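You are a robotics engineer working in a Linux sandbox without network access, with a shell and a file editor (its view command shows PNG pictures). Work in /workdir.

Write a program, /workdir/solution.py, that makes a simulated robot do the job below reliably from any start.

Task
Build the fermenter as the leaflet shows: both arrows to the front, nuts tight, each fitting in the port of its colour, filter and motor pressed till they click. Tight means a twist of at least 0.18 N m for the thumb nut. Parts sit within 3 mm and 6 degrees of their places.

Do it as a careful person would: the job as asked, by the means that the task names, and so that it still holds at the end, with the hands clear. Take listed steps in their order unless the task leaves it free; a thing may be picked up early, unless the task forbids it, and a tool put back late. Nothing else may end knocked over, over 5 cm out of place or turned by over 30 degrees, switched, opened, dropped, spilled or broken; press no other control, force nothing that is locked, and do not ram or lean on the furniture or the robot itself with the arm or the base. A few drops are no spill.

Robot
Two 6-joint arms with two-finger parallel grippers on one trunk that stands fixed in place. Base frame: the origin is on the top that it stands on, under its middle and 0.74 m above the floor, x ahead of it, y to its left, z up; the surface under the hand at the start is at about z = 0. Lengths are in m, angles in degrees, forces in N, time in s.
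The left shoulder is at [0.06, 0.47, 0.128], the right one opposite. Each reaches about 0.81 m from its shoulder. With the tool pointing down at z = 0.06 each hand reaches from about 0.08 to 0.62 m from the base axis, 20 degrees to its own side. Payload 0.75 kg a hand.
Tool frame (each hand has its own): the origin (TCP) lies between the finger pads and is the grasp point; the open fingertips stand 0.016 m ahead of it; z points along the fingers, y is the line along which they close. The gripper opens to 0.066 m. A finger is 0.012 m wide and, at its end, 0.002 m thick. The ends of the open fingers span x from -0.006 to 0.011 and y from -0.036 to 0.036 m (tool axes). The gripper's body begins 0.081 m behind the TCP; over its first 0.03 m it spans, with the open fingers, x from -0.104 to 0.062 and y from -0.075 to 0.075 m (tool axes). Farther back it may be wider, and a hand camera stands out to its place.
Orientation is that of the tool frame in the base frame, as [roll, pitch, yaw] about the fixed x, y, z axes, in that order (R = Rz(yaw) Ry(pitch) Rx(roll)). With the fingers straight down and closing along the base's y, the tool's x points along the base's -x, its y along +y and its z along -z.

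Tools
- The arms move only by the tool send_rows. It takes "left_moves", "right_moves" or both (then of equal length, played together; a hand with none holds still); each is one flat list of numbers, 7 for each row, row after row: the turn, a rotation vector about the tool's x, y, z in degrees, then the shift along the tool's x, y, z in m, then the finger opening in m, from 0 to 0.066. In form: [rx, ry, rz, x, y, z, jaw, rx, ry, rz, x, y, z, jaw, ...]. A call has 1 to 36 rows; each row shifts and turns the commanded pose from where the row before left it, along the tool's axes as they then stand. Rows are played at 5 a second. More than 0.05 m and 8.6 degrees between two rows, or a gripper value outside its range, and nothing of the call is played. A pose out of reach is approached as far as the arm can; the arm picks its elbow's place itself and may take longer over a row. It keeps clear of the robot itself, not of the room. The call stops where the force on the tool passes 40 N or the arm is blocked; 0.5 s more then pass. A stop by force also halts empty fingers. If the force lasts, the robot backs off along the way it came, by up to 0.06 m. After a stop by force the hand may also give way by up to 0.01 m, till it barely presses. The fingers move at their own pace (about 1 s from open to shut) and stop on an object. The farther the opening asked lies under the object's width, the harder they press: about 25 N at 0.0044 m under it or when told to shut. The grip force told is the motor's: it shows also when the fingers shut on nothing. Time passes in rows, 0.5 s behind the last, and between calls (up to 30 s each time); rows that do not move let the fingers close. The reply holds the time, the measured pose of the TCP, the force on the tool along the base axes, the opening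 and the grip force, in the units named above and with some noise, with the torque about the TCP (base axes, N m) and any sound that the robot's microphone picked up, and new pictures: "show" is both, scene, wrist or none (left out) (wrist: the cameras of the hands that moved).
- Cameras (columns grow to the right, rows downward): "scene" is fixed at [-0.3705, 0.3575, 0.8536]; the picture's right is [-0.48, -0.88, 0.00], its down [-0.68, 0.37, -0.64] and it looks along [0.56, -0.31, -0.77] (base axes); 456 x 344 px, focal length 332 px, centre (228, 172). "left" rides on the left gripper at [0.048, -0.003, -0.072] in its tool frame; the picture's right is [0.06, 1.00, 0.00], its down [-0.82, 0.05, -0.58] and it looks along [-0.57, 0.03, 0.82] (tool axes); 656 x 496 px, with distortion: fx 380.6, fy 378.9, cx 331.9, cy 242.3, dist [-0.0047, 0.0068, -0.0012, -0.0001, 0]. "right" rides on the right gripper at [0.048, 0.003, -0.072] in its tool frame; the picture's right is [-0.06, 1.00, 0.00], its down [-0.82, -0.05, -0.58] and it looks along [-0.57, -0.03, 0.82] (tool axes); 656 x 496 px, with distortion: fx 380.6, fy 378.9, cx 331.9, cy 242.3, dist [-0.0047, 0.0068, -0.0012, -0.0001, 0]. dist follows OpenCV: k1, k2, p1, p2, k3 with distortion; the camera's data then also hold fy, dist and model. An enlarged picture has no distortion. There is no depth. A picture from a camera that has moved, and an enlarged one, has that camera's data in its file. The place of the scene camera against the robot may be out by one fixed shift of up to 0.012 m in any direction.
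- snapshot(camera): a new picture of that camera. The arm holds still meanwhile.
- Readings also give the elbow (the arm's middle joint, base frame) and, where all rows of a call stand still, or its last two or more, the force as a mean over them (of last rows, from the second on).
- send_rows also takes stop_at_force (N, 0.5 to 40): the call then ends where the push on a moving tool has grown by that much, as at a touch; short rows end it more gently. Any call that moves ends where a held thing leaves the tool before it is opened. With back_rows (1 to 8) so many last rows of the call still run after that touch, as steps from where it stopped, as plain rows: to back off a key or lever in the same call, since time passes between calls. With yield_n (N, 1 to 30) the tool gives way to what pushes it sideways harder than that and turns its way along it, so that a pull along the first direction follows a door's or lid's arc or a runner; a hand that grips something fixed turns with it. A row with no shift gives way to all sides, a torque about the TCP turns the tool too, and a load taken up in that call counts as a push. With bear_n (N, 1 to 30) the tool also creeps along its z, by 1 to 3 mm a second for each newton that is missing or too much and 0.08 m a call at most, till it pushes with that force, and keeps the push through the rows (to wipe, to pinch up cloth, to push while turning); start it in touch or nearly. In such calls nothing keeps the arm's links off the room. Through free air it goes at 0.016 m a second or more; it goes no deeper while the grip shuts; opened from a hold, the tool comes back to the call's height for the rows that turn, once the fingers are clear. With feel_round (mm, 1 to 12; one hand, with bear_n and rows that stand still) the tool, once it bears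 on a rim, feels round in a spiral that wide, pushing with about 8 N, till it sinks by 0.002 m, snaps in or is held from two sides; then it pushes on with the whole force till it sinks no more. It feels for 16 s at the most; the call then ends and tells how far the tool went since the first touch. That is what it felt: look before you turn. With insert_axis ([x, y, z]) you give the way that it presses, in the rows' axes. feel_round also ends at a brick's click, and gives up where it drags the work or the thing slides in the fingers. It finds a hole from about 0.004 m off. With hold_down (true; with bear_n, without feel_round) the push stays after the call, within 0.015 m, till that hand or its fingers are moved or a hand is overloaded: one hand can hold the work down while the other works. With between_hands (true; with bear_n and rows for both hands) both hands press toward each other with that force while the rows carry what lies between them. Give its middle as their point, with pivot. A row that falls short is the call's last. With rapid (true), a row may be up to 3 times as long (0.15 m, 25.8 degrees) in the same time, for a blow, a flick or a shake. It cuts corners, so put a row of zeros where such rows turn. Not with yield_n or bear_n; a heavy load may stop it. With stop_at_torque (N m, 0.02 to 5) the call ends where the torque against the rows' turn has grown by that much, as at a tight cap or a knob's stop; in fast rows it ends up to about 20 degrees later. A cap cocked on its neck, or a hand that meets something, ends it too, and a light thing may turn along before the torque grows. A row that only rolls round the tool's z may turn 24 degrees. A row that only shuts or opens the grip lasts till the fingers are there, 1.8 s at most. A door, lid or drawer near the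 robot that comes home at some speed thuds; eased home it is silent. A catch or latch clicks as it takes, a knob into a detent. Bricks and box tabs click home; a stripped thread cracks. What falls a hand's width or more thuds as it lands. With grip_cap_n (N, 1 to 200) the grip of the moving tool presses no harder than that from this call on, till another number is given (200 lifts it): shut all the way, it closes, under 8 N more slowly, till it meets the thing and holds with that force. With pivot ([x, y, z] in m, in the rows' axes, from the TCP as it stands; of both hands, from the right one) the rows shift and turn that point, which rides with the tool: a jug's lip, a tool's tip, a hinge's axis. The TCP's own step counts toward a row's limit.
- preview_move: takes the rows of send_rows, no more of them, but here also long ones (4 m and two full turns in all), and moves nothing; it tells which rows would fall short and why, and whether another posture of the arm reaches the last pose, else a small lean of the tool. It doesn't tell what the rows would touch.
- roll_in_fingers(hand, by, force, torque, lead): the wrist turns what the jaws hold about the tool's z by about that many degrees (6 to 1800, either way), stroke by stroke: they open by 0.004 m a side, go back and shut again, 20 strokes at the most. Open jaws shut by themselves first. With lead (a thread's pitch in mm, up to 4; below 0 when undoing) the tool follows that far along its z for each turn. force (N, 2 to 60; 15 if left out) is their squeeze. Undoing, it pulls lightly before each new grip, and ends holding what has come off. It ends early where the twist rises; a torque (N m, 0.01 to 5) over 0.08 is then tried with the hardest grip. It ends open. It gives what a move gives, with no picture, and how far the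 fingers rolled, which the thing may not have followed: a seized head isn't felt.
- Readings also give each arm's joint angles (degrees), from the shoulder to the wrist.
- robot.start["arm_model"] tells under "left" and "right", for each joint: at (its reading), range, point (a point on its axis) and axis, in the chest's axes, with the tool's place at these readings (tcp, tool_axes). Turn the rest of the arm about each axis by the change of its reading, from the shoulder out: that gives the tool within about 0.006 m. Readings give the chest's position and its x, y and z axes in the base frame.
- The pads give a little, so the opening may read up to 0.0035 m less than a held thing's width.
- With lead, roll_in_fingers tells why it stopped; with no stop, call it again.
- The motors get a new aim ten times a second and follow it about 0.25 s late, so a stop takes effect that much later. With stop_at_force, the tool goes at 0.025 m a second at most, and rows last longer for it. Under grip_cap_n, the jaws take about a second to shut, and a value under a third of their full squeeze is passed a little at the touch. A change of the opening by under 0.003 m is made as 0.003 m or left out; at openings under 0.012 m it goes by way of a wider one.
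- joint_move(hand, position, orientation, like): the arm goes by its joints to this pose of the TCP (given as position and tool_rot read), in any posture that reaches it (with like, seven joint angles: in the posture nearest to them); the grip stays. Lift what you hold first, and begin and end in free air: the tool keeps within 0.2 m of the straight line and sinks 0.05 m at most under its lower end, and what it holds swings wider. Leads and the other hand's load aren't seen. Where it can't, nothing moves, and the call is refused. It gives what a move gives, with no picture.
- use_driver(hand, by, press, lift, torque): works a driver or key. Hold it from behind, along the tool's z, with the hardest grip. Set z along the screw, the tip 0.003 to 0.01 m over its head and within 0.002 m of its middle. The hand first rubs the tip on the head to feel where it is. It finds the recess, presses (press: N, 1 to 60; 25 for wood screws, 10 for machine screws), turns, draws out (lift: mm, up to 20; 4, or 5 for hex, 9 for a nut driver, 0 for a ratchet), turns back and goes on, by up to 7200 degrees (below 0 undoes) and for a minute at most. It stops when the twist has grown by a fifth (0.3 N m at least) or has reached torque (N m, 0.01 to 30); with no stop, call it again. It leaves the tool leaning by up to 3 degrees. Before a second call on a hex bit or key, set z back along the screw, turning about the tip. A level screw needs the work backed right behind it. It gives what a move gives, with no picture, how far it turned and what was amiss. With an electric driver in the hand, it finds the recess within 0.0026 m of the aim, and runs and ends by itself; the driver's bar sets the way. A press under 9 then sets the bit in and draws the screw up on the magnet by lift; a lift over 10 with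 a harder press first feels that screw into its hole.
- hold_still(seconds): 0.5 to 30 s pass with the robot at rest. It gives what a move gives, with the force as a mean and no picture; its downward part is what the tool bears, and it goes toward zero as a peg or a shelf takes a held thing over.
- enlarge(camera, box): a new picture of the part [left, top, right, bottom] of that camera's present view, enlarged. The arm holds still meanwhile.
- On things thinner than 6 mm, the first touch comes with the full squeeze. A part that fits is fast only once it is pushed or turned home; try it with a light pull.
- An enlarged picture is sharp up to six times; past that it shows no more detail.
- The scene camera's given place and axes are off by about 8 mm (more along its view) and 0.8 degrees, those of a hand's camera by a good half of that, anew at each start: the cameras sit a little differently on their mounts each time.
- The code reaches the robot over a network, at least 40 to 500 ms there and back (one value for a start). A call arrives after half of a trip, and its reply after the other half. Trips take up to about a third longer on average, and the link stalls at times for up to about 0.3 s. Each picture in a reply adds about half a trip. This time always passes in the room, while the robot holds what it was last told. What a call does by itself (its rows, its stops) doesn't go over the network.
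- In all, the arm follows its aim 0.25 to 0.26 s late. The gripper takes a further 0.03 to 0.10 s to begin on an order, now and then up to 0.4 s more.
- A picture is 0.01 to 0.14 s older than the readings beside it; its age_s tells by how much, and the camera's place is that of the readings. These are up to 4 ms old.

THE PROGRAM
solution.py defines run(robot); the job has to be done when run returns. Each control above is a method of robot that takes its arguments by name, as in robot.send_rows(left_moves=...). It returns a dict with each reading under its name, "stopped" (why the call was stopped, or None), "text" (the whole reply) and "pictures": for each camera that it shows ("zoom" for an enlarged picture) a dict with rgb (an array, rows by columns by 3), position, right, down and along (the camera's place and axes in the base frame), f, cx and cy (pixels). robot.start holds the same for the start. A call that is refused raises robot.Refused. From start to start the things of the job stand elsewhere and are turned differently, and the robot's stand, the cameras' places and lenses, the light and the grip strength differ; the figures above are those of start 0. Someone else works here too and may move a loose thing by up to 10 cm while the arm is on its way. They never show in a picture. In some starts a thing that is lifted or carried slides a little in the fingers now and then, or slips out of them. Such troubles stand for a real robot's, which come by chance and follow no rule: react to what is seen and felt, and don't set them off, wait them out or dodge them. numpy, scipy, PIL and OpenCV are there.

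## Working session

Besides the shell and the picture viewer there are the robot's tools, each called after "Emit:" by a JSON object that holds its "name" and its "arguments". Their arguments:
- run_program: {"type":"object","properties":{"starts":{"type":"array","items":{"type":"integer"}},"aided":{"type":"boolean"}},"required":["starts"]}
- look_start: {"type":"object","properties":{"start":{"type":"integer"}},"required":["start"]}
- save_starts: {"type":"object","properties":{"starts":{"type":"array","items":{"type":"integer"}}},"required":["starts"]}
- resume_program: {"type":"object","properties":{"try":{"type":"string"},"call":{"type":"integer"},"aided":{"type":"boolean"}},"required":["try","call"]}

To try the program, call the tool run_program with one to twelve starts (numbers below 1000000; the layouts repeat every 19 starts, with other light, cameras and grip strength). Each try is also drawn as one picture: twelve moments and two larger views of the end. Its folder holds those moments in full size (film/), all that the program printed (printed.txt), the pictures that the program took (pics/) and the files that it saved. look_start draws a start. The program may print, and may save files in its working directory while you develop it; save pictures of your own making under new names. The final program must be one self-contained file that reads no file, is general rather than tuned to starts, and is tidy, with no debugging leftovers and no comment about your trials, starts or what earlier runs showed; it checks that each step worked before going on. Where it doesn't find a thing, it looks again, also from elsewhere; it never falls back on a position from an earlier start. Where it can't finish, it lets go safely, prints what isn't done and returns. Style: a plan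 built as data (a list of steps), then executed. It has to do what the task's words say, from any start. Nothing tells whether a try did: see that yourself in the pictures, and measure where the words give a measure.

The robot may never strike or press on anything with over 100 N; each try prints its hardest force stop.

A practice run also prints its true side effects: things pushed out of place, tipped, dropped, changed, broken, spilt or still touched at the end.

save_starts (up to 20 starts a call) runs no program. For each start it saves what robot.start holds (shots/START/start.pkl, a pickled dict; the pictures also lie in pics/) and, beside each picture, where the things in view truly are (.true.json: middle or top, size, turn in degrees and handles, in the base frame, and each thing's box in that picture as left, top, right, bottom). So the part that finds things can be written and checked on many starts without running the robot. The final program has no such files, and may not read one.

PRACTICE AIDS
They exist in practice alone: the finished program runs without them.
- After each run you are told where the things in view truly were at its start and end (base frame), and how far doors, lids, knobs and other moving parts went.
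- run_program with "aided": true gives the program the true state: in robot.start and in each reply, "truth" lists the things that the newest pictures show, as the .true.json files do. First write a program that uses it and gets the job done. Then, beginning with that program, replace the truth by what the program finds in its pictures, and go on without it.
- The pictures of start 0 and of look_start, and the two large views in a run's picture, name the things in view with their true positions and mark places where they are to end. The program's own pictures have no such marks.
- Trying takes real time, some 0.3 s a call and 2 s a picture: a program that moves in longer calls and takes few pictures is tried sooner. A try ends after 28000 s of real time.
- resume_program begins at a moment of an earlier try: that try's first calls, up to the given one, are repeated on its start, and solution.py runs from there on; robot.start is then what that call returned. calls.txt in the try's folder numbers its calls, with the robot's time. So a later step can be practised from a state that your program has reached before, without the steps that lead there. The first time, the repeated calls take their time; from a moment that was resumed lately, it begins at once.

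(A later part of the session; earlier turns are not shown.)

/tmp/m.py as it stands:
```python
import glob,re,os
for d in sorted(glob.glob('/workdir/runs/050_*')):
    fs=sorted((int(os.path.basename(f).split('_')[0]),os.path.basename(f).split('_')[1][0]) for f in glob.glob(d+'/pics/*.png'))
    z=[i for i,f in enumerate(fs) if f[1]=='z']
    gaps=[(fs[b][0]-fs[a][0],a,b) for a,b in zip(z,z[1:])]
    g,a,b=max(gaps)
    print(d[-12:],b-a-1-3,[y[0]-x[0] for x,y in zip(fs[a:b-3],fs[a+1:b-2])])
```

```bash
cd /workdir && cmp solution.py runs/050_start203/solution.py && cp solution.py solution_050.py && sed -i 's/04\[348\]/050/' /tmp/m.py && python /tmp/m.py
```

```text
050_start192 14 [4, 2, 2, 10, 18, 2, 93, 2, 2, 2, 7, 11, 5, 108, 3]
050_start193 14 [4, 2, 2, 8, 11, 2, 80, 2, 2, 2, 8, 13, 3, 96, 4]
050_start194 14 [4, 2, 2, 9, 10, 2, 101, 2, 2, 2, 7, 13, 4, 104, 3]
050_start195 16 [4, 2, 2, 8, 19, 2, 90, 2, 2, 2, 7, 16, 13, 18, 4, 107, 2]
050_start196 14 [4, 2, 3, 6, 13, 3, 88, 2, 2, 3, 8, 20, 5, 79, 2]
050_start197 14 [4, 2, 2, 7, 20, 2, 84, 3, 2, 2, 9, 9, 5, 123, 2]
050_start198 14 [4, 2, 2, 6, 11, 2, 82, 2, 2, 2, 7, 13, 3, 93, 4]
050_start199 14 [4, 2, 3, 10, 12, 2, 84, 3, 2, 2, 8, 16, 5, 119, 3]
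050_start200 15 [4, 2, 2, 8, 8, 12, 2, 79, 2, 3, 2, 8, 10, 3, 151, 2]
050_start201 15 [4, 2, 2, 8, 12, 14, 2, 79, 2, 2, 2, 9, 14, 5, 79, 2]
050_start202 18 [4, 3, 2, 5, 3, 2, 2, 7, 11, 2, 117, 2, 2, 2, 7, 9, 4, 85, 4]
050_start203 14 [3, 3, 2, 9, 10, 2, 87, 2, 5, 2, 9, 11, 2, 120, 2]
```

Emit:
{"name": "run_program", "arguments": {"starts": [204,205,206,207,208,209,210,211,212,213,214,215]}}

```text
start 204: the program ran to its end; ended at 1204 s after 582 calls; force stops 0; side effects: none; picture: runs/051_start204/film.png
truly, at the start (base frame, m): stirrer shaft middle [0.218, 0.132, 0.073], turned 1.0 degrees; head plate middle [0.049, 0.161, 0.017], turned 16.0 degrees; acidity probe middle [0.351, -0.355, 0.082], turned -63.0 degrees; oxygen probe middle [0.326, -0.306, 0.082], turned -63.0 degrees; temperature probe middle [0.276, -0.332, 0.084], turned -63.0 degrees; air pipe middle [0.251, -0.283, 0.079], turned -63.0 degrees; condenser middle [0.301, -0.257, 0.131], turned -63.0 degrees; thumb nut middle [0.038, 0.314, 0.009], turned -43.0 degrees; thumb nut middle [0.27, 0.23, 0.009], turned 177.0 degrees; air filter middle [0.301, -0.381, 0.122], turned 117.0 degrees; stirrer motor middle [0.065, -0.276, 0.018], turned 156.0 degrees; probe holder middle [0.301, -0.319, 0.057], turned -63.0 degrees; reagent jar cap middle [0.548, 0.56, 0.098], turned -75.0 degrees; reagent jar middle [0.548, 0.56, 0.052], turned -75.0 degrees; leaflet middle [0.432, 0.197, 0.133], turned -90.0 degrees
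truly, at the end (base frame, m): stirrer shaft middle [0.168, -0.05, 0.109], turned -21.0 degrees; head plate middle [0.168, -0.049, 0.155], turned -90.0 degrees; acidity probe middle [0.139, -0.03, 0.124], turned 40.0 degrees; oxygen probe middle [0.139, -0.069, 0.124], turned -88.0 degrees; temperature probe middle [0.178, -0.082, 0.126], turned 10.0 degrees; air pipe middle [0.177, -0.017, 0.121], turned -49.0 degrees; condenser middle [0.202, -0.05, 0.173], turned -80.0 degrees; thumb nut middle [0.168, -0.128, 0.155], turned -170.0 degrees; thumb nut middle [0.168, 0.028, 0.154], turned 79.0 degrees; air filter middle [0.177, -0.017, 0.194], turned -150.0 degrees; stirrer motor middle [0.168, -0.049, 0.204], turned -20.0 degrees; probe holder middle [0.301, -0.319, 0.057], turned -63.0 degrees; reagent jar cap middle [0.548, 0.56, 0.098], turned -75.0 degrees; leaflet middle [0.432, 0.197, 0.133], turned -90.0 degrees; reagent jar middle [0.548, 0.56, 0.052], turned -75.0 degrees
The fermenter is built.

start 205: the program ran to its end; ended at 1371 s after 604 calls; force stops 0; side effects: none; picture: runs/051_start205/film.png
truly, at the start (base frame, m): stirrer shaft middle [0.283, 0.203, 0.073], turned -88.0 degrees; head plate middle [0.111, 0.234, 0.017], turned 1.0 degrees; acidity probe middle [0.262, -0.325, 0.082], turned -74.0 degrees; oxygen probe middle [0.246, -0.272, 0.082], turned -74.0 degrees; temperature probe middle [0.192, -0.287, 0.084], turned -74.0 degrees; air pipe middle [0.177, -0.235, 0.079], turned -74.0 degrees; condenser middle [0.231, -0.219, 0.131], turned -74.0 degrees; thumb nut middle [0.186, 0.358, 0.009], turned 72.0 degrees; thumb nut middle [0.326, 0.373, 0.009], turned 102.0 degrees; air filter middle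 [0.208, -0.34, 0.122], turned 106.0 degrees; stirrer motor middle [0.018, -0.292, 0.018], turned 89.0 degrees; fermenter stand middle [0.168, 0.0, 0.079], turned -90.0 degrees; probe holder middle [0.219, -0.28, 0.057], turned -74.0 degrees; leaflet middle [0.487, 0.298, 0.133], turned -85.0 degrees; glass slide carton middle [0.548, -0.58, 0.014], turned -83.0 degrees
truly, at the end (base frame, m): stirrer shaft middle [0.168, 0.0, 0.109], turned -117.0 degrees; head plate middle [0.168, 0.0, 0.155], turned -91.0 degrees; acidity probe middle [0.141, 0.02, 0.124], turned 20.0 degrees; oxygen probe middle [0.14, -0.021, 0.124], turned -90.0 degrees; temperature probe middle [0.179, -0.034, 0.126], turned -16.0 degrees; air pipe middle [0.179, 0.031, 0.121], turned -53.0 degrees; condenser middle [0.202, 0.0, 0.173], turned -50.0 degrees; thumb nut middle [0.168, -0.078, 0.155], turned 171.0 degrees; thumb nut middle [0.168, 0.078, 0.154], turned 10.0 degrees; air filter middle [0.179, 0.031, 0.194], turned -167.0 degrees; stirrer motor middle [0.168, 0.0, 0.204], turned -111.0 degrees; probe holder middle [0.219, -0.28, 0.057], turned -74.0 degrees; leaflet middle [0.487, 0.298, 0.133], turned -85.0 degrees; reagent jar cap middle [0.548, 0.61, 0.098], turned -75.0 degrees; reagent jar middle [0.548, 0.61, 0.052], turned -75.0 degrees; glass slide carton middle [0.548, -0.58, 0.014], turned -83.0 degrees
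place second nut: the left arm cannot reach where it should
place second nut: the left arm cannot reach where it should
The fermenter is built.

start 206: the program ran to its end; ended at 1192 s after 614 calls; force stops 0; side effects: none; picture: runs/051_start206/film.png
truly, at the start (base frame, m): stirrer shaft middle [0.27, 0.135, 0.073], turned 80.0 degrees; head plate middle [0.055, 0.163, 0.017], turned -18.0 degrees; acidity probe middle [0.313, -0.324, 0.082], turned -105.0 degrees; oxygen probe middle [0.327, -0.271, 0.082], turned -105.0 degrees; temperature probe middle [0.273, -0.257, 0.084], turned -105.0 degrees; air pipe middle [0.287, -0.203, 0.079], turned -105.0 degrees; condenser middle [0.341, -0.218, 0.131], turned -105.0 degrees; thumb nut middle [0.222, 0.244, 0.009], turned 103.0 degrees; thumb nut middle [0.31, 0.289, 0.009], turned -165.0 degrees; air filter middle [0.259, -0.31, 0.122], turned 75.0 degrees; stirrer motor middle [0.12, -0.234, 0.018], turned -83.0 degrees; probe holder middle [0.3, -0.264, 0.057], turned -105.0 degrees; reagent jar cap middle [0.548, 0.56, 0.098], turned -75.0 degrees; reagent jar middle [0.548, 0.56, 0.052], turned -75.0 degrees; fermenter stand middle [0.168, -0.05, 0.079], turned -90.0 degrees
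truly, at the end (base frame, m): stirrer shaft middle [0.168, -0.049, 0.109], turned 61.0 degrees; head plate middle [0.167, -0.05, 0.155], turned -90.0 degrees; acidity probe middle [0.14, -0.029, 0.124], turned -10.0 degrees; oxygen probe middle [0.139, -0.07, 0.124], turned -89.0 degrees; temperature probe middle [0.178, -0.082, 0.126], turned -30.0 degrees; air pipe middle [0.177, -0.018, 0.121], turned -60.0 degrees; condenser middle [0.201, -0.049, 0.173], turned -70.0 degrees; thumb nut middle [0.168, -0.128, 0.155], turned -71.0 degrees; thumb nut middle [0.168, 0.028, 0.154], turned 77.0 degrees; air filter middle [0.177, -0.018, 0.194], turned 130.0 degrees; stirrer motor middle [0.167, -0.05, 0.204], turned -14.0 degrees; probe holder middle [0.3, -0.264, 0.057], turned -105.0 degrees; reagent jar cap middle [0.548, 0.56, 0.098], turned -75.0 degrees; reagent jar middle [0.548, 0.56, 0.052], turned -75.0 degrees
place motor: the motor is not where it was
The fermenter is built.

start 207: the program ran to its end; ended at 1224 s after 606 calls; force stops 0; side effects: none; picture: runs/051_start207/film.png
truly, at the start (base frame, m): stirrer shaft middle [0.229, 0.133, 0.073], turned -84.0 degrees; head plate middle [0.025, 0.225, 0.017], turned -136.0 degrees; acidity probe middle [0.372, -0.279, 0.082], turned -81.0 degrees; oxygen probe middle [0.363, -0.224, 0.082], turned -81.0 degrees; temperature probe middle [0.308, -0.233, 0.084], turned -81.0 degrees; air pipe middle [0.299, -0.179, 0.079], turned -81.0 degrees; condenser middle [0.354, -0.17, 0.131], turned -81.0 degrees; thumb nut middle [0.18, 0.275, 0.009], turned 91.0 degrees; thumb nut middle [0.261, 0.239, 0.009], turned 140.0 degrees; air filter middle [0.316, -0.288,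 0.122], turned 99.0 degrees; stirrer motor middle [0.033, -0.251, 0.018], turned 29.0 degrees; probe holder middle [0.335, -0.229, 0.057], turned -81.0 degrees; fermenter stand middle [0.168, -0.05, 0.079], turned -90.0 degrees; leaflet middle [0.473, 0.201, 0.133], turned -85.0 degrees; glass slide carton middle [0.548, -0.63, 0.014], turned -83.0 degrees
truly, at the end (base frame, m): stirrer shaft middle [0.168, -0.051, 0.109], turned -94.0 degrees; head plate middle [0.168, -0.051, 0.155], turned -91.0 degrees; acidity probe middle [0.14, -0.031, 0.124], turned 20.0 degrees; oxygen probe middle [0.14, -0.071, 0.124], turned -90.0 degrees; temperature probe middle [0.178, -0.084, 0.126], turned -11.0 degrees; air pipe middle [0.18, -0.019, 0.121], turned -61.0 degrees; condenser middle [0.201, -0.051, 0.173], turned -81.0 degrees; thumb nut middle [0.168, 0.028, 0.154], turned 11.0 degrees; thumb nut middle [0.168, -0.128, 0.155], turned -101.0 degrees; air filter middle [0.18, -0.019, 0.194], turned 179.0 degrees; stirrer motor middle [0.168, -0.051, 0.204], turned 78.0 degrees; probe holder middle [0.335, -0.229, 0.057], turned -81.0 degrees; reagent jar cap middle [0.548, 0.56, 0.098], turned -75.0 degrees; reagent jar middle [0.548, 0.56, 0.052], turned -75.0 degrees; leaflet middle [0.473, 0.201, 0.133], turned -85.0 degrees
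place first nut: the first nut is not where it was
The fermenter is built.

start 208: the program ran to its end; ended at 1239 s after 593 calls; force stops 0; side effects: none; picture: runs/051_start208/film.png
truly, at the start (base frame, m): stirrer shaft middle [0.237, 0.17, 0.073], turned -19.0 degrees; head plate middle [0.007, 0.201, 0.017], turned -75.0 degrees; acidity probe middle [0.336, -0.366, 0.082], turned -55.0 degrees; oxygen probe middle [0.305, -0.321, 0.082], turned -55.0 degrees; temperature probe middle [0.259, -0.353, 0.084], turned -55.0 degrees; air pipe middle [0.227, -0.308, 0.079], turned -55.0 degrees; condenser middle [0.273, -0.276, 0.131], turned -55.0 degrees; thumb nut middle [0.153, 0.299, 0.009], turned 162.0 degrees; thumb nut middle [0.242, 0.286, 0.009], turned -148.0 degrees; air filter middle [0.291, -0.398, 0.122], turned 125.0 degrees; stirrer motor middle [0.006, -0.214, 0.018], turned -126.0 degrees; probe holder middle [0.282, -0.337, 0.057], turned -55.0 degrees; leaflet middle [0.435, 0.264, 0.133], turned -89.0 degrees; reagent jar cap middle [0.548, 0.56, 0.098], turned -75.0 degrees; reagent jar middle [0.548, 0.56, 0.052], turned -75.0 degrees; fermenter stand middle [0.168, -0.05, 0.079], turned -90.0 degrees
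truly, at the end (base frame, m): stirrer shaft middle [0.168, -0.05, 0.109], turned -40.0 degrees; head plate middle [0.168, -0.049, 0.155], turned -90.0 degrees; acidity probe middle [0.14, -0.03, 0.124], turned 51.0 degrees; oxygen probe middle [0.141, -0.07, 0.124], turned 21.0 degrees; temperature probe middle [0.178, -0.082, 0.126], turned 30.0 degrees; air pipe middle [0.179, -0.017, 0.121], turned -39.0 degrees; condenser middle [0.202, -0.05, 0.173], turned -20.0 degrees; thumb nut middle [0.168, -0.128, 0.155], turned 1.0 degrees; thumb nut middle [0.168, 0.028, 0.154], turned 86.0 degrees; air filter middle [0.179, -0.017, 0.194], turned -150.0 degrees; stirrer motor middle [0.168, -0.049, 0.204], turned 87.0 degrees; probe holder middle [0.282, -0.337, 0.057], turned -55.0 degrees; leaflet middle [0.435, 0.264, 0.133], turned -89.0 degrees
The fermenter is built.

start 209: the program ran to its end; ended at 1172 s after 606 calls; force stops 0; side effects: none; picture: runs/051_start209/film.png
truly, at the start (base frame, m): stirrer shaft middle [0.391, -0.1, 0.073], turned -80.0 degrees; head plate middle [0.039, 0.275, 0.017], turned -65.0 degrees; acidity probe middle [0.261, -0.351, 0.082], turned -69.0 degrees; oxygen probe middle [0.241, -0.3, 0.082], turned -69.0 degrees; temperature probe middle [0.189, -0.32, 0.084], turned -69.0 degrees; air pipe middle [0.169, -0.269, 0.079], turned -69.0 degrees; condenser middle [0.221, -0.249, 0.131], turned -69.0 degrees; thumb nut middle [0.211, 0.233, 0.009], turned 49.0 degrees; thumb nut middle [0.175, 0.289, 0.009], turned -161.0 degrees; air filter middle [0.209, -0.372, 0.122], turned 111.0 degrees; stirrer motor middle [0.003, -0.227, 0.018], turned 164.0 degrees; probe holder middle [0.215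, -0.31, 0.057], turned -69.0 degrees; reagent jar cap middle [0.548, 0.56, 0.098], turned -75.0 degrees; leaflet middle [0.464, 0.237, 0.133], turned -76.0 degrees; reagent jar middle [0.548, 0.56, 0.052], turned -75.0 degrees; glass slide carton middle [0.548, -0.63, 0.014], turned -83.0 degrees
truly, at the end (base frame, m): stirrer shaft middle [0.169, -0.049, 0.109], turned -46.0 degrees; head plate middle [0.168, -0.049, 0.155], turned -90.0 degrees; acidity probe middle [0.14, -0.029, 0.124], turned 30.0 degrees; oxygen probe middle [0.14, -0.069, 0.124], turned -90.0 degrees; temperature probe middle [0.178, -0.081, 0.126], turned 0.0 degrees; air pipe middle [0.179, -0.017, 0.121], turned -70.0 degrees; condenser middle [0.202, -0.049, 0.173], turned -30.0 degrees; thumb nut middle [0.168, 0.028, 0.154], turned -36.0 degrees; thumb nut middle [0.168, -0.128, 0.155], turned 13.0 degrees; air filter middle [0.179, -0.017, 0.194], turned -171.0 degrees; stirrer motor middle [0.168, -0.049, 0.204], turned 99.0 degrees; probe holder middle [0.215, -0.31, 0.057], turned -69.0 degrees; leaflet middle [0.464, 0.237, 0.133], turned -76.0 degrees; reagent jar middle [0.548, 0.56, 0.052], turned -75.0 degrees
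The fermenter is built.

start 210: the program ran to its end; ended at 1170 s after 634 calls; force stops 0; side effects: none; picture: runs/051_start210/film.png
truly, at the start (base frame, m): stirrer shaft middle [0.278, 0.176, 0.073], turned -12.0 degrees; head plate middle [0.06, 0.198, 0.017], turned 100.0 degrees; acidity probe middle [0.247, -0.389, 0.082], turned -84.0 degrees; oxygen probe middle [0.241, -0.335, 0.082], turned -84.0 degrees; temperature probe middle [0.186, -0.341, 0.084], turned -84.0 degrees; air pipe middle [0.18, -0.286, 0.079], turned -84.0 degrees; condenser middle [0.235, -0.28, 0.131], turned -84.0 degrees; thumb nut middle [0.15, 0.347, 0.009], turned -88.0 degrees; thumb nut middle [0.18, 0.295, 0.009], turned 129.0 degrees; air filter middle [0.192, -0.395, 0.122], turned 96.0 degrees; stirrer motor middle [0.035, -0.254, 0.018], turned 71.0 degrees; reagent jar cap middle [0.548, 0.56, 0.098], turned -75.0 degrees; reagent jar middle [0.548, 0.56, 0.052], turned -75.0 degrees; probe holder middle [0.213, -0.338, 0.057], turned -84.0 degrees; glass slide carton middle [0.548, -0.63, 0.014], turned -83.0 degrees; leaflet middle [0.491, 0.164, 0.133], turned -85.0 degrees
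truly, at the end (base frame, m): stirrer shaft middle [0.169, -0.049, 0.109], turned -42.0 degrees; head plate middle [0.168, -0.05, 0.155], turned -90.0 degrees; acidity probe middle [0.14, -0.03, 0.124], turned 20.0 degrees; oxygen probe middle [0.14, -0.071, 0.124], turned -90.0 degrees; temperature probe middle [0.178, -0.084, 0.126], turned -10.0 degrees; air pipe middle [0.179, -0.018, 0.121], turned -60.0 degrees; condenser middle [0.202, -0.051, 0.173], turned -50.0 degrees; thumb nut middle [0.168, -0.128, 0.155], turned 82.0 degrees; thumb nut middle [0.168, 0.028, 0.154], turned 48.0 degrees; air filter middle [0.179, -0.018, 0.194], turned 179.0 degrees; stirrer motor middle [0.168, -0.05, 0.204], turned 71.0 degrees; probe holder middle [0.213, -0.338, 0.057], turned -84.0 degrees; reagent jar middle [0.548, 0.56, 0.052], turned -75.0 degrees
place second nut: the second nut is not where it was
The fermenter is built.

start 211: the program ran to its end; ended at 1868 s after 1038 calls; force stops 0; side effects: none; picture: runs/051_start211/film.png
truly, at the start (base frame, m): stirrer shaft middle [0.214, 0.162, 0.073], turned 39.0 degrees; head plate middle [0.012, 0.25, 0.017], turned -62.0 degrees; acidity probe middle [0.29, -0.343, 0.082], turned -79.0 degrees; oxygen probe middle [0.28, -0.289, 0.082], turned -79.0 degrees; temperature probe middle [0.225, -0.3, 0.084], turned -79.0 degrees; air pipe middle [0.215, -0.245, 0.079], turned -79.0 degrees; condenser middle [0.27, -0.235, 0.131], turned -79.0 degrees; thumb nut middle [0.16, 0.282, 0.009], turned -53.0 degrees; thumb nut middle [0.218, 0.264, 0.009], turned 89.0 degrees; air filter middle [0.235, -0.354, 0.122], turned 101.0 degrees; stirrer motor middle [0.02, -0.248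, 0.018], turned 19.0 degrees; probe holder middle [0.252, -0.294, 0.057], turned -79.0 degrees; reagent jar cap middle [0.548, 0.56, 0.098], turned -75.0 degrees; reagent jar middle [0.548, 0.56, 0.052], turned -75.0 degrees; leaflet middle [0.505, 0.167, 0.133], turned -90.0 degrees
truly, at the end (base frame, m): stirrer shaft middle [0.172, -0.052, 0.109], turned 22.0 degrees; head plate middle [0.172, -0.053, 0.155], turned -89.0 degrees; acidity probe middle [0.145, -0.033, 0.124], turned 22.0 degrees; oxygen probe middle [0.145, -0.074, 0.124], turned -99.0 degrees; temperature probe middle [0.183, -0.084, 0.126], turned -8.0 degrees; air pipe middle [0.182, -0.02, 0.121], turned -60.0 degrees; condenser middle [0.206, -0.052, 0.173], turned -48.0 degrees; thumb nut middle [0.17, 0.025, 0.154], turned -123.0 degrees; thumb nut middle [0.174, -0.131, 0.155], turned -79.0 degrees; air filter middle [0.182, -0.02, 0.194], turned 171.0 degrees; stirrer motor middle [0.172, -0.053, 0.204], turned 81.0 degrees; probe holder middle [0.252, -0.294, 0.057], turned -79.0 degrees; reagent jar cap middle [0.548, 0.56, 0.098], turned -75.0 degrees; reagent jar middle [0.548, 0.56, 0.052], turned -75.0 degrees
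tighten second nut: the second nut does not get tight
place motor: the motor is not where it was
place motor: the motor is not where it was
The fermenter is built.

start 212: the program ran to its end; ended at 1264 s after 626 calls; force stops 0; side effects: none; picture: runs/051_start212/film.png
truly, at the start (base frame, m): stirrer shaft middle [0.319, 0.0, 0.073], turned 88.0 degrees; head plate middle [0.035, 0.268, 0.017], turned 136.0 degrees; acidity probe middle [0.257, -0.327, 0.082], turned -89.0 degrees; oxygen probe middle [0.256, -0.272, 0.082], turned -89.0 degrees; temperature probe middle [0.2, -0.273, 0.084], turned -89.0 degrees; air pipe middle [0.199, -0.218, 0.079], turned -89.0 degrees; condenser middle [0.255, -0.217, 0.131], turned -89.0 degrees; thumb nut middle [0.279, 0.19, 0.009], turned 96.0 degrees; thumb nut middle [0.234, 0.25, 0.009], turned 66.0 degrees; air filter middle [0.201, -0.328, 0.122], turned 91.0 degrees; stirrer motor middle [0.095, -0.195, 0.018], turned 20.0 degrees; probe holder middle [0.228, -0.273, 0.057], turned -89.0 degrees; reagent jar cap middle [0.548, 0.56, 0.098], turned -75.0 degrees; reagent jar middle [0.548, 0.56, 0.052], turned -75.0 degrees; leaflet middle [0.502, 0.177, 0.133], turned -88.0 degrees
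truly, at the end (base frame, m): stirrer shaft middle [0.168, -0.05, 0.109], turned 111.0 degrees; head plate middle [0.168, -0.05, 0.155], turned -90.0 degrees; acidity probe middle [0.141, -0.03, 0.124], turned 3.0 degrees; oxygen probe middle [0.141, -0.069, 0.124], turned -90.0 degrees; temperature probe middle [0.179, -0.082, 0.126], turned -30.0 degrees; air pipe middle [0.178, -0.018, 0.121], turned -59.0 degrees; condenser middle [0.203, -0.05, 0.173], turned -60.0 degrees; thumb nut middle [0.168, -0.128, 0.155], turned -131.0 degrees; thumb nut middle [0.168, 0.028, 0.154], turned 62.0 degrees; air filter middle [0.178, -0.018, 0.194], turned 136.0 degrees; stirrer motor middle [0.168, -0.05, 0.204], turned -120.0 degrees; probe holder middle [0.228, -0.273, 0.057], turned -89.0 degrees; reagent jar cap middle [0.548, 0.56, 0.098], turned -75.0 degrees; reagent jar middle [0.548, 0.56, 0.052], turned -75.0 degrees; leaflet middle [0.502, 0.177, 0.133], turned -88.0 degrees
place first nut: the first nut slipped from the fingers
The fermenter is built.

start 213: the program ran to its end; ended at 1118 s after 583 calls; force stops 0; side effects: none; picture: runs/051_start213/film.png
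truly, at the start (base frame, m): stirrer shaft middle [0.235, 0.379, 0.073], turned -152.0 degrees; head plate middle [0.075, 0.161, 0.017], turned 173.0 degrees; acidity probe middle [0.21, -0.364, 0.082], turned -126.0 degrees; oxygen probe middle [0.243, -0.32, 0.082], turned -126.0 degrees; temperature probe middle [0.197, -0.287, 0.084], turned -126.0 degrees; air pipe middle [0.23, -0.243, 0.079], turned -126.0 degrees; condenser middle [0.275, -0.275, 0.131], turned -126.0 degrees; thumb nut middle [0.091, 0.279, 0.009], turned 98.0 degrees; thumb nut middle [0.218, 0.209, 0.009], turned 161.0 degrees; air filter middle [0.165, -0.332, 0.122], turned 54.0 degrees; stirrer motor middle [0.009, -0.178, 0.018], turned 41.0 degrees; probe holder middle [0.22, -0.304, 0.057], turned -126.0 degrees; reagent jar cap middle [0.548, 0.56, 0.098], turned -75.0 degrees; reagent jar middle [0.548, 0.56, 0.052], turned -75.0 degrees; leaflet middle [0.458, 0.154, 0.133], turned -104.0 degrees
truly, at the end (base frame, m): stirrer shaft middle [0.169, -0.049, 0.109], turned 158.0 degrees; head plate middle [0.169, -0.048, 0.155], turned -89.0 degrees; acidity probe middle [0.141, -0.029, 0.124], turned -30.0 degrees; oxygen probe middle [0.141, -0.068, 0.124], turned -100.0 degrees; temperature probe middle [0.181, -0.08, 0.126], turned -59.0 degrees; air pipe middle [0.18, -0.016, 0.121], turned -69.0 degrees; condenser middle [0.204, -0.047, 0.173], turned -130.0 degrees; thumb nut middle [0.168, 0.029, 0.154], turned 39.0 degrees; thumb nut middle [0.169, -0.127, 0.155], turned -60.0 degrees; air filter middle [0.18, -0.016, 0.194], turned 112.0 degrees; stirrer motor middle [0.169, -0.048, 0.204], turned 20.0 degrees; probe holder middle [0.22, -0.304, 0.057], turned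 -126.0 degrees; reagent jar cap middle [0.548, 0.56, 0.098], turned -75.0 degrees; reagent jar middle [0.548, 0.56, 0.052], turned -75.0 degrees; leaflet middle [0.458, 0.154, 0.133], turned -104.0 degrees
The fermenter is built.

start 214: the program ran to its end; ended at 548 s after 240 calls; force stops 0; side effects: none; picture: runs/051_start214/film.png
truly, at the start (base frame, m): stirrer shaft middle [0.191, 0.284, 0.073], turned -65.0 degrees; head plate middle [0.018, 0.277, 0.017], turned -114.0 degrees; acidity probe middle [0.332, -0.281, 0.082], turned -72.0 degrees; oxygen probe middle [0.314, -0.229, 0.082], turned -72.0 degrees; temperature probe middle [0.261, -0.247, 0.084], turned -72.0 degrees; air pipe middle [0.244, -0.195, 0.079], turned -72.0 degrees; condenser middle [0.297, -0.177, 0.131], turned -72.0 degrees; thumb nut middle [0.184, 0.4, 0.009], turned 147.0 degrees; thumb nut middle [0.24, 0.378, 0.009], turned 77.0 degrees; air filter middle [0.278, -0.299, 0.122], turned 108.0 degrees; stirrer motor middle [0.095, -0.184, 0.018], turned 106.0 degrees; probe holder middle [0.288, -0.238, 0.057], turned -72.0 degrees; fermenter stand middle [0.168, 0.05, 0.079], turned -90.0 degrees; leaflet middle [0.452, 0.331, 0.133], turned -76.0 degrees
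truly, at the end (base frame, m): stirrer shaft middle [0.167, 0.05, 0.109], turned -85.0 degrees; head plate middle [0.168, 0.05, 0.155], turned -90.0 degrees; acidity probe middle [0.332, -0.281, 0.082], turned -72.0 degrees; oxygen probe middle [0.314, -0.229, 0.082], turned -72.0 degrees; temperature probe middle [0.261, -0.247, 0.084], turned -72.0 degrees; air pipe middle [0.244, -0.195, 0.079], turned -72.0 degrees; condenser middle [0.297, -0.177, 0.131], turned -72.0 degrees; thumb nut middle [0.184, 0.4, 0.009], turned 147.0 degrees; thumb nut middle [0.168, 0.128, 0.154], turned -27.0 degrees; air filter middle [0.278, -0.299, 0.122], turned 108.0 degrees; stirrer motor middle [0.095, -0.184, 0.018], turned 106.0 degrees; leaflet middle [0.452, 0.331, 0.133], turned -76.0 degrees; probe holder middle [0.288, -0.238, 0.057], turned -72.0 degrees; reagent jar cap middle [0.548, 0.66, 0.098], turned -75.0 degrees; glass slide carton middle [0.548, -0.53, 0.014], turned -83.0 degrees
place second nut: the right arm cannot reach where it should
place second nut: the right arm cannot reach where it should
place second nut: the right arm cannot reach where it should
place second nut: the right arm cannot reach where it should
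place second nut: the right arm cannot reach where it should
place second nut: the right arm cannot reach where it should
place second nut: the right arm cannot reach where it should
place second nut: the right arm cannot reach where it should
Not done: place second nut, tighten second nut, place red, place blue, place yellow, place green, place condenser, place filter, click filter, place motor, click motor

start 215: the program ran to its end; ended at 1163 s after 627 calls; force stops 0; side effects: none; picture: runs/051_start215/film.png
truly, at the start (base frame, m): stirrer shaft middle [0.232, 0.174, 0.073], turned 70.0 degrees; head plate middle [0.046, 0.16, 0.017], turned 17.0 degrees; acidity probe middle [0.25, -0.355, 0.082], turned -119.0 degrees; oxygen probe middle [0.277, -0.307, 0.082], turned -119.0 degrees; temperature probe middle [0.228, -0.279, 0.084], turned -119.0 degrees; air pipe middle [0.255, -0.231, 0.079], turned -119.0 degrees; condenser middle [0.304, -0.259, 0.131], turned -119.0 degrees; thumb nut middle [0.177, 0.303, 0.009], turned 84.0 degrees; thumb nut middle [0.229, 0.34, 0.009], turned -70.0 degrees; air filter middle [0.201, -0.327, 0.122], turned 61.0 degrees; stirrer motor middle [0.002, -0.207, 0.018], turned 169.0 degrees; reagent jar cap middle [0.548, 0.56, 0.098], turned -75.0 degrees; probe holder middle [0.252, -0.293, 0.057], turned -119.0 degrees; reagent jar middle [0.548, 0.56, 0.052], turned -75.0 degrees; leaflet middle [0.479, 0.138, 0.133], turned -83.0 degrees; glass slide carton middle [0.548, -0.63, 0.014], turned -83.0 degrees
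truly, at the end (base frame, m): stirrer shaft middle [0.168, -0.051, 0.109], turned 49.0 degrees; head plate middle [0.168, -0.052, 0.155], turned -91.0 degrees; acidity probe middle [0.14, -0.032, 0.124], turned -21.0 degrees; oxygen probe middle [0.139, -0.072, 0.124], turned -102.0 degrees; temperature probe middle [0.177, -0.085, 0.126], turned -51.0 degrees; air pipe middle [0.179, -0.021, 0.121], turned -68.0 degrees; condenser middle [0.202, -0.052, 0.173], turned -81.0 degrees; thumb nut middle [0.169, 0.027, 0.154], turned -49.0 degrees; thumb nut middle [0.168, -0.129, 0.155], turned 54.0 degrees; air filter middle [0.179, -0.021, 0.194], turned 119.0 degrees; stirrer motor middle [0.168, -0.052, 0.204], turned 92.0 degrees; probe holder middle [0.252, -0.293, 0.057], turned -119.0 degrees; reagent jar cap middle [0.548, 0.56, 0.098], turned -75.0 degrees; reagent jar middle [0.548, 0.56, 0.052], turned -75.0 degrees
The fermenter is built.
```

```bash
cd /workdir && ls && wc -l src/*.py && cat src/60_bench.py
```

```text
dev
out
pics
runs
shots
solution.py
solution_044.py
solution_048.py
solution_050.py
src
src_old1
src_old2
src_old3
src_old4
src_old5
src_old6
src_old7
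src_old8
src_old9
start0
  101 src/10_head.py
  249 src/20_fit.py
  162 src/30_parts.py
  148 src/40_kin.py
  161 src/45_room.py
  156 src/50_arm.py
  255 src/60_bench.py
   66 src/63_seed.py
  111 src/65_find.py
  404 src/70_job.py
   56 src/80_plan.py
 1869 total
# ------------------------------------------------- the bench: seeing and moving


def off_shoulder(shoulder, poses):
    """How much farther each tool pose keeps from its shoulder's axis than it must."""
    return np.min([norm((poses @ (*point, 1))[:, :2] - shoulder[:2], axis=1) - distance
                   for *point, distance in OFF_SHOULDER], axis=0)


def raised(shoulder, q):
    """Postures that hold the hand higher than the posture q does; the low ones don't close in on the shoulder."""
    T, outward = forward(shoulder, q), rz(q[0])[:, 0]
    poses = np.array([shift(*(up * Z + out * outward)) @ T
                      for up in (0.03, 0.07, 0.13, 0.22) for out in (0, -0.05, -0.13, 0.05)])
    gaps = off_shoulder(shoulder, poses)
    poses = poses[(gaps > min(gaps[0] - 0.001, 0.03)) | (poses[:, 2, 3] > 0.18) & (gaps > -0.015)]
    lifted = [q - (0, angle, 0, 0, 0, 0) for angle in (5, 12, 20, 35, 50)]
    return [p for p in [*backward(shoulder, poses), *lifted] if np.all((p > JOINT_LOW) & (p < JOINT_HIGH))]


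def open_path(lengths, clear):
    """The shortest path from node 0 to node 1 whose every leg is clear, if one is found."""
    for _ in range(300):
        total, onward = shortest_path(lengths, indices=1, return_predecessors=True)
        if np.isinf(total[0]):
            break
        path = [0]
        while path[-1] != 1:
            path.append(onward[path[-1]])
        blocked = next((leg for leg in zip(path, path[1:]) if not clear(*leg)), None)
        if not blocked:
            return path
        lengths[blocked] = lengths[blocked[::-1]] = np.inf
    return None


class Bench:
    """Both arms, and what they know of the things on the table."""

    def __init__(self, robot):
        self.robot, self.things, self.last_seen = robot, inventory(), {}
        self.stock = [self.things[name] for name in SLOTS]  # the fittings that are still in the holder
        self.built = [self.things["stand"]]
        self.arms = [Arm(robot, side) for side in ("left", "right")]
        self.calibration = Calibration([arm.model for arm in self.arms])
        self.fixtures = fixtures([arm.shoulder for arm in self.arms])

    def partner(self, arm):
        return self.arms[1 - self.arms.index(arm)]

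    def by_nearness(self, point):
        return sorted(self.arms, key=lambda arm: norm(arm.shoulder - point))

    def restock(self, parts):
        self.stock, self.things["holder"].shape = parts, holder_shape([part.name for part in parts])

    def slot(self, part):
        return self.things["holder"].T @ shift(*SLOTS[part.name], HOLDER_TOP)

    def room(self, points, ignore):
        """How far points are from everything but the things to ignore."""
        return np.min([thing.bulk.distance(apply(inv(thing.T), points))
                       for thing in [*self.things.values(), *self.fixtures]
                       if thing.T is not None and not thing.lost and thing not in ignore], 0)

    # Seeing

    def look(self, arm, around=None, span=0.09):
        """A hand's picture; given a point, enlarged to what lies within span of it."""
        if around is None:
            view = View(self.robot.snapshot(camera=arm.side)["pictures"][arm.side])
        else:
            point, lens = apply(inv(arm.model.camera(arm.q)[0]), around), arm.first_view
            half = np.clip(span * lens.K[0, 0] / point[2] / lens.size[1], 0.1, 0.5) * lens.size
            middle = np.clip(lens.project(point), half, lens.size - half)
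            box = np.r_[middle - half, middle + half].astype(int).tolist()
            view = View(self.robot.enlarge(camera=arm.side, box=box)["pictures"]["zoom"])
        view.arm, view.width = arm, arm.width
        view.q = backward(arm.shoulder, view.told @ inv(arm.model.nominal_mount))
        return self.placed(view)

    def placed(self, view):
        """Brings a view's place and blind spots in line with what is now known of its arm."""
        view.place = view.arm.model.camera(view.q)[0]
        view.blind = finger_mask(view, view.arm.model.mount(), view.width)
        return view

    def screen(self, view, wanted):
        """Tells a view of all that may hide a wanted thing."""
        other, seen = self.partner(view.arm), [wanted] + self.stock * (wanted.name == "holder")
        solids = [(thing.bulk, thing.T) for thing in self.things.values() if thing not in seen and thing.T is not None]
        solids += [(arm.part.bulk, arm.tool() @ arm.held) for arm in self.arms if arm.part and arm.part not in seen]
        solids.append((hand_solid(other.width), other.tool()))
        view.screens = [(solid, inv(T) @ view.place) for solid, T in solids]

    def learn_fingers(self, arm, views):
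        """Finds where a hand's camera sits against its fingers."""
        guess, doubt, fits = inv(arm.model.nominal_mount), spread(1, 0.008), []
        for view in views:
            view.blind[:], view.screens, shape = False, [], finger_shape(view.width)
            for depth in (-0.012, 0, 0.012):
                rough = match(view, shape, [shift(z=depth) @ guess], doubt, 60, 2)
                fits.append(refine(view, shape, guess, doubt, rough.T, (16, 12, 8, 8, 6, 4, 3, 2, 1.4, 1, 1)))
        best = max(fits, key=Fit.merit)
        if not best.good(0.6):
            raise Trouble(f"the {arm.side} fingers are not to be made out")
        self.calibration.add_fingers(arm.model, best)

    def fit(self, view, thing, guesses, aside, yaw=1.0, up=0.0007, lean=0.3, reach=None):
        """Fits a thing that is at one of the guessed poses, give or take so many metres and degrees."""
        self.screen(view, thing)
        middle = shift(*np.mean(guesses, 0)[:3] @ (0, 0, thing.top / 2, 1))
        doubt = self.calibration.doubt(view.arm.model, view.q)
        doubt += carry(middle, spread(np.array([lean, lean, yaw]), np.array([aside, aside, up])))
        far = 2.5 * np.sqrt(np.linalg.eigvalsh(carry(inv(middle), doubt)[3:, 3:])[-1])
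        reach = reach or np.clip(far * view.K[0, 0] / norm((middle - view.place)[:3, 3]), 6, 60)
        return match(view, thing.shape, inv(view.place) @ np.array(guesses), carry(inv(view.place), doubt), reach)

    def note(self, view, thing, fit, landmark=False):
        """Takes a fit as a thing's place; a landmark also corrects the arms, and so all that they have seen."""
        thing.lost, self.last_seen[thing] = False, (view.arm.model, view.q, fit.T)
        if landmark:
            thing.mark = self.calibration.add_sighting(view.arm.model, view.q, thing.mark, fit)
        for other in self.last_seen if landmark else [thing]:
            model, q, T = self.last_seen[other]
            self.set_down(other, model.camera(q)[0] @ T)

    def set_down(self, thing, T):
        """Gives a thing a new place, and takes along what is joined to it."""
        before, thing.T = thing.T, thing.levelled(T)
        for part in set(self.built) - {thing} if thing in self.built else ():
            part.T = thing.T @ inv(before) @ part.T
        for part in self.stock if thing.name == "holder" else ():
            part.lost, part.T = False, self.slot(part)

    def gone(self, thing):
        """Marks a thing as one to be searched for; gives the trouble to raise."""
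        thing.lost = True
        thing.not_at += [thing.T] * (thing.name in COLOURS)
        return Trouble(f"the {thing.name} is not where it was")

    def check(self, view, thing, aside):
        """Measures a thing anew that should be within so many metres of its place."""
        fit = self.fit(view, thing, [thing.T], aside, 400 * aside)
        if not fit.good(0.7):
            guesses = [pose(rz(yaw) @ thing.T[:3, :3], thing.T[:3, 3]) for yaw in range(-9, 10, 3)]
            wider = self.fit(view, thing, guesses, 0.01, 3)
            fit = wider if wider.good(0.6) and wider.merit() > 1.5 * fit.merit() else fit
        if fit.refuted():
            raise self.gone(thing)
        if fit.good(0.5, len(thing.shape.edges) / 6):
            self.note(view, thing, fit)

    # Moving

    def carried(self, width, part, held):
        """The balls of a hand, with those of a part that has the pose held in it."""
        if part is None:
            return hand_balls(width)
        balls = part.bulk.balls()
        return np.vstack([hand_balls(width), np.c_[apply(held, balls[:, :3]), balls[:, 3]]])

    def clearance(self, arm, postures, carried, ignore=(), partner_at=()):
        """The least gap to anything, and to the other arm in some postures, for each posture."""
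        centres, radii = arm_balls(arm.shoulder, postures + np.degrees(arm.model.errors[:6]), carried)
        centres = apply(arm.model.base(), centres)
        gaps = centres[..., 2].copy()
        for thing in [*self.things.values(), *self.fixtures]:
            if thing.T is not None and thing not in ignore:
                first = 10 if thing.name == "foot" else 0
                distance = thing.bulk.distance(apply(inv(thing.T), centres[:, first:]))
                gaps[:, first:] = np.minimum(gaps[:, first:], distance)
        for q in partner_at:
            others, sizes = arm_balls(self.partner(arm).shoulder, q[None], ROUGH_HAND)
            gaps = np.minimum(gaps, (norm(centres[:, :, None] - others[0], axis=-1) - sizes - 0.02).min(-1))
        return (gaps - radii).min(1)

    def strain(self, arm, poses, carried, ignore=(), partner_at=(), least=0.001):
        """How ill each tool pose suits an arm: infinite where it can't be taken."""
        q = arm.model.joints(poses)
        slack = np.minimum(q - JOINT_LOW, JOINT_HIGH - q).min(1)
        able = (slack > 0) & (off_shoulder(arm.shoulder, poses) > 0)
        cost = np.full(len(q), np.inf)
        if able.any():
            q, gap = q[able], self.clearance(arm, q[able], carried, ignore, partner_at)
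            cost[able] = np.where(gap < least, np.inf, 0.006 / np.clip(gap, 0.001, 0.02))
            cost[able] += 6 / np.clip(slack[able] + 3, 3, 20) + (q[:, 3] / 50) ** 2 + (q[:, 5] / 150) ** 2
            cost[able] += sum(20 * (norm(q - balk, axis=1) < 25) for balk in arm.balks)
        return cost

    def route(self, arm, goal):
        """Corner postures of a clear way to the posture goal."""
        carried, other = self.carried(max(arm.width, arm.jaw), arm.part, arm.held), [self.partner(arm).q]
        nodes = np.array([arm.q, goal, *raised(arm.shoulder, arm.q), *raised(arm.shoulder, goal)])
        lengths = norm((nodes[:, None] - nodes) * (1, 1.2, 0.8, 0.5, 0.5, 0.3), axis=-1)
        end_gaps = self.clearance(arm, nodes[:2], carried, (), other) - 0.0015
        end_points = forward(arm.shoulder, nodes[:2])[:, :3, 3]

        @cache
        def clear(a, b, margin, ramp):
            way = np.linspace(nodes[a], nodes[b], 2 + int(lengths[a, b] / 1.5))
            gone = norm(forward(arm.shoulder, way)[:, None, :3, 3] - end_points, axis=-1)
            needed = np.minimum(margin, (end_gaps + ramp * gone).min(1))
            return np.all(self.clearance(arm, way, carried, (), other) >= needed)

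        for rule in ((0.025, 0.3), (0.015, 0.1), (0.005, 0.0)):
            path = open_path(lengths + 15, lambda a, b: clear(a, b, *rule))
            if path:
                return nodes[path[1:]]
        raise Trouble(f"the {arm.side} arm has no clear way")

    def travel(self, arm, T):
        """Brings the tool to a pose by a way that keeps clear of everything."""
        start, postures = arm.q, []
        for corner in self.route(arm, arm.model.joints(T)):
            steps = steps_between(forward(arm.shoulder, np.linspace(start, corner, 11)))
            count = 10 * max(norm(steps[:, :3], axis=1).max() / 4.8, norm(steps[:, 3:], axis=1).max() / 0.025)
            postures += list(start + np.outer(eased(int(np.ceil(count))), corner - start))
            start = corner
        arm.aim, arm.sag = arm.aim - arm.sag + arm.SAG, arm.SAG
        arm.follow(postures + [start])

    def lookout(self, arm, inward, reach=0.19):
        """A pose high over the table, turned so many degrees toward the other arm."""
        turn = rz(-inward * np.sign(arm.shoulder[1]))
        return pose(turn @ ry(190), arm.shoulder + turn @ (reach, 0, 0.19))

    def park(self, arm):
        home = self.lookout(arm, 0) @ pose(ry(-10))
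        if norm(arm.tool()[:3, 3] - home[:3, 3]) > 0.06:
            self.travel(arm, home)

    def viewpoint(self, arm, point, distance, avoid=()):
        """A tool pose from which the camera sees a point, from another side than the poses in avoid."""
        aim = arm.model.mount() @ pose(rx(8)) @ shift(z=distance)
        poses = np.array([pose(rz(spin) @ ry(180 - tilt), point) @ shift(*-aim[:3, 3])
                          for spin in range(0, 360, 15) for tilt in (-20, -10, 0, 10, 20, 30)])
        cost = self.strain(arm, poses, hand_balls(OPEN), least=0.02) + 4 * (1 + poses[:, 2, 2])
        for other in avoid:
            cost += 0.1 / (0.01 + norm(poses[:, :3, 0] - other[:3, 0], axis=1) ** 2 / 4)
        if np.isinf(cost.min()):
            raise Trouble(f"the {arm.side} hand has no place to look from")
        return poses[np.argmin(cost)]

    def watchpoint(self, arm, point, along, partner_at):
        """A tool pose from which the camera sees a point from the side, best along a given line."""
        aims = [apply(arm.model.mount() @ pose(rx(-10)), distance * Z) for distance in (0.25, 0.31, 0.38)]
        poses = np.array([pose(rz(spin) @ ry(180 - tilt), point) @ shift(*-aim)
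                          for spin in range(0, 360, 10) for tilt in (5, 15, 25) for aim in aims])
        sight = unit((poses @ arm.model.mount())[:, :3, 3] - point)
        cost = self.strain(arm, poses, hand_balls(OPEN), (), partner_at, 0.03) + 4 * (1 - (sight @ along) ** 2)
        cost += 2 * norm(poses[:, :3, 3] - point, axis=1) + norm(poses - arm.tool(), axis=(1, 2)) / 2
        return poses[np.argmin(cost)] if np.isfinite(cost.min()) else None
```

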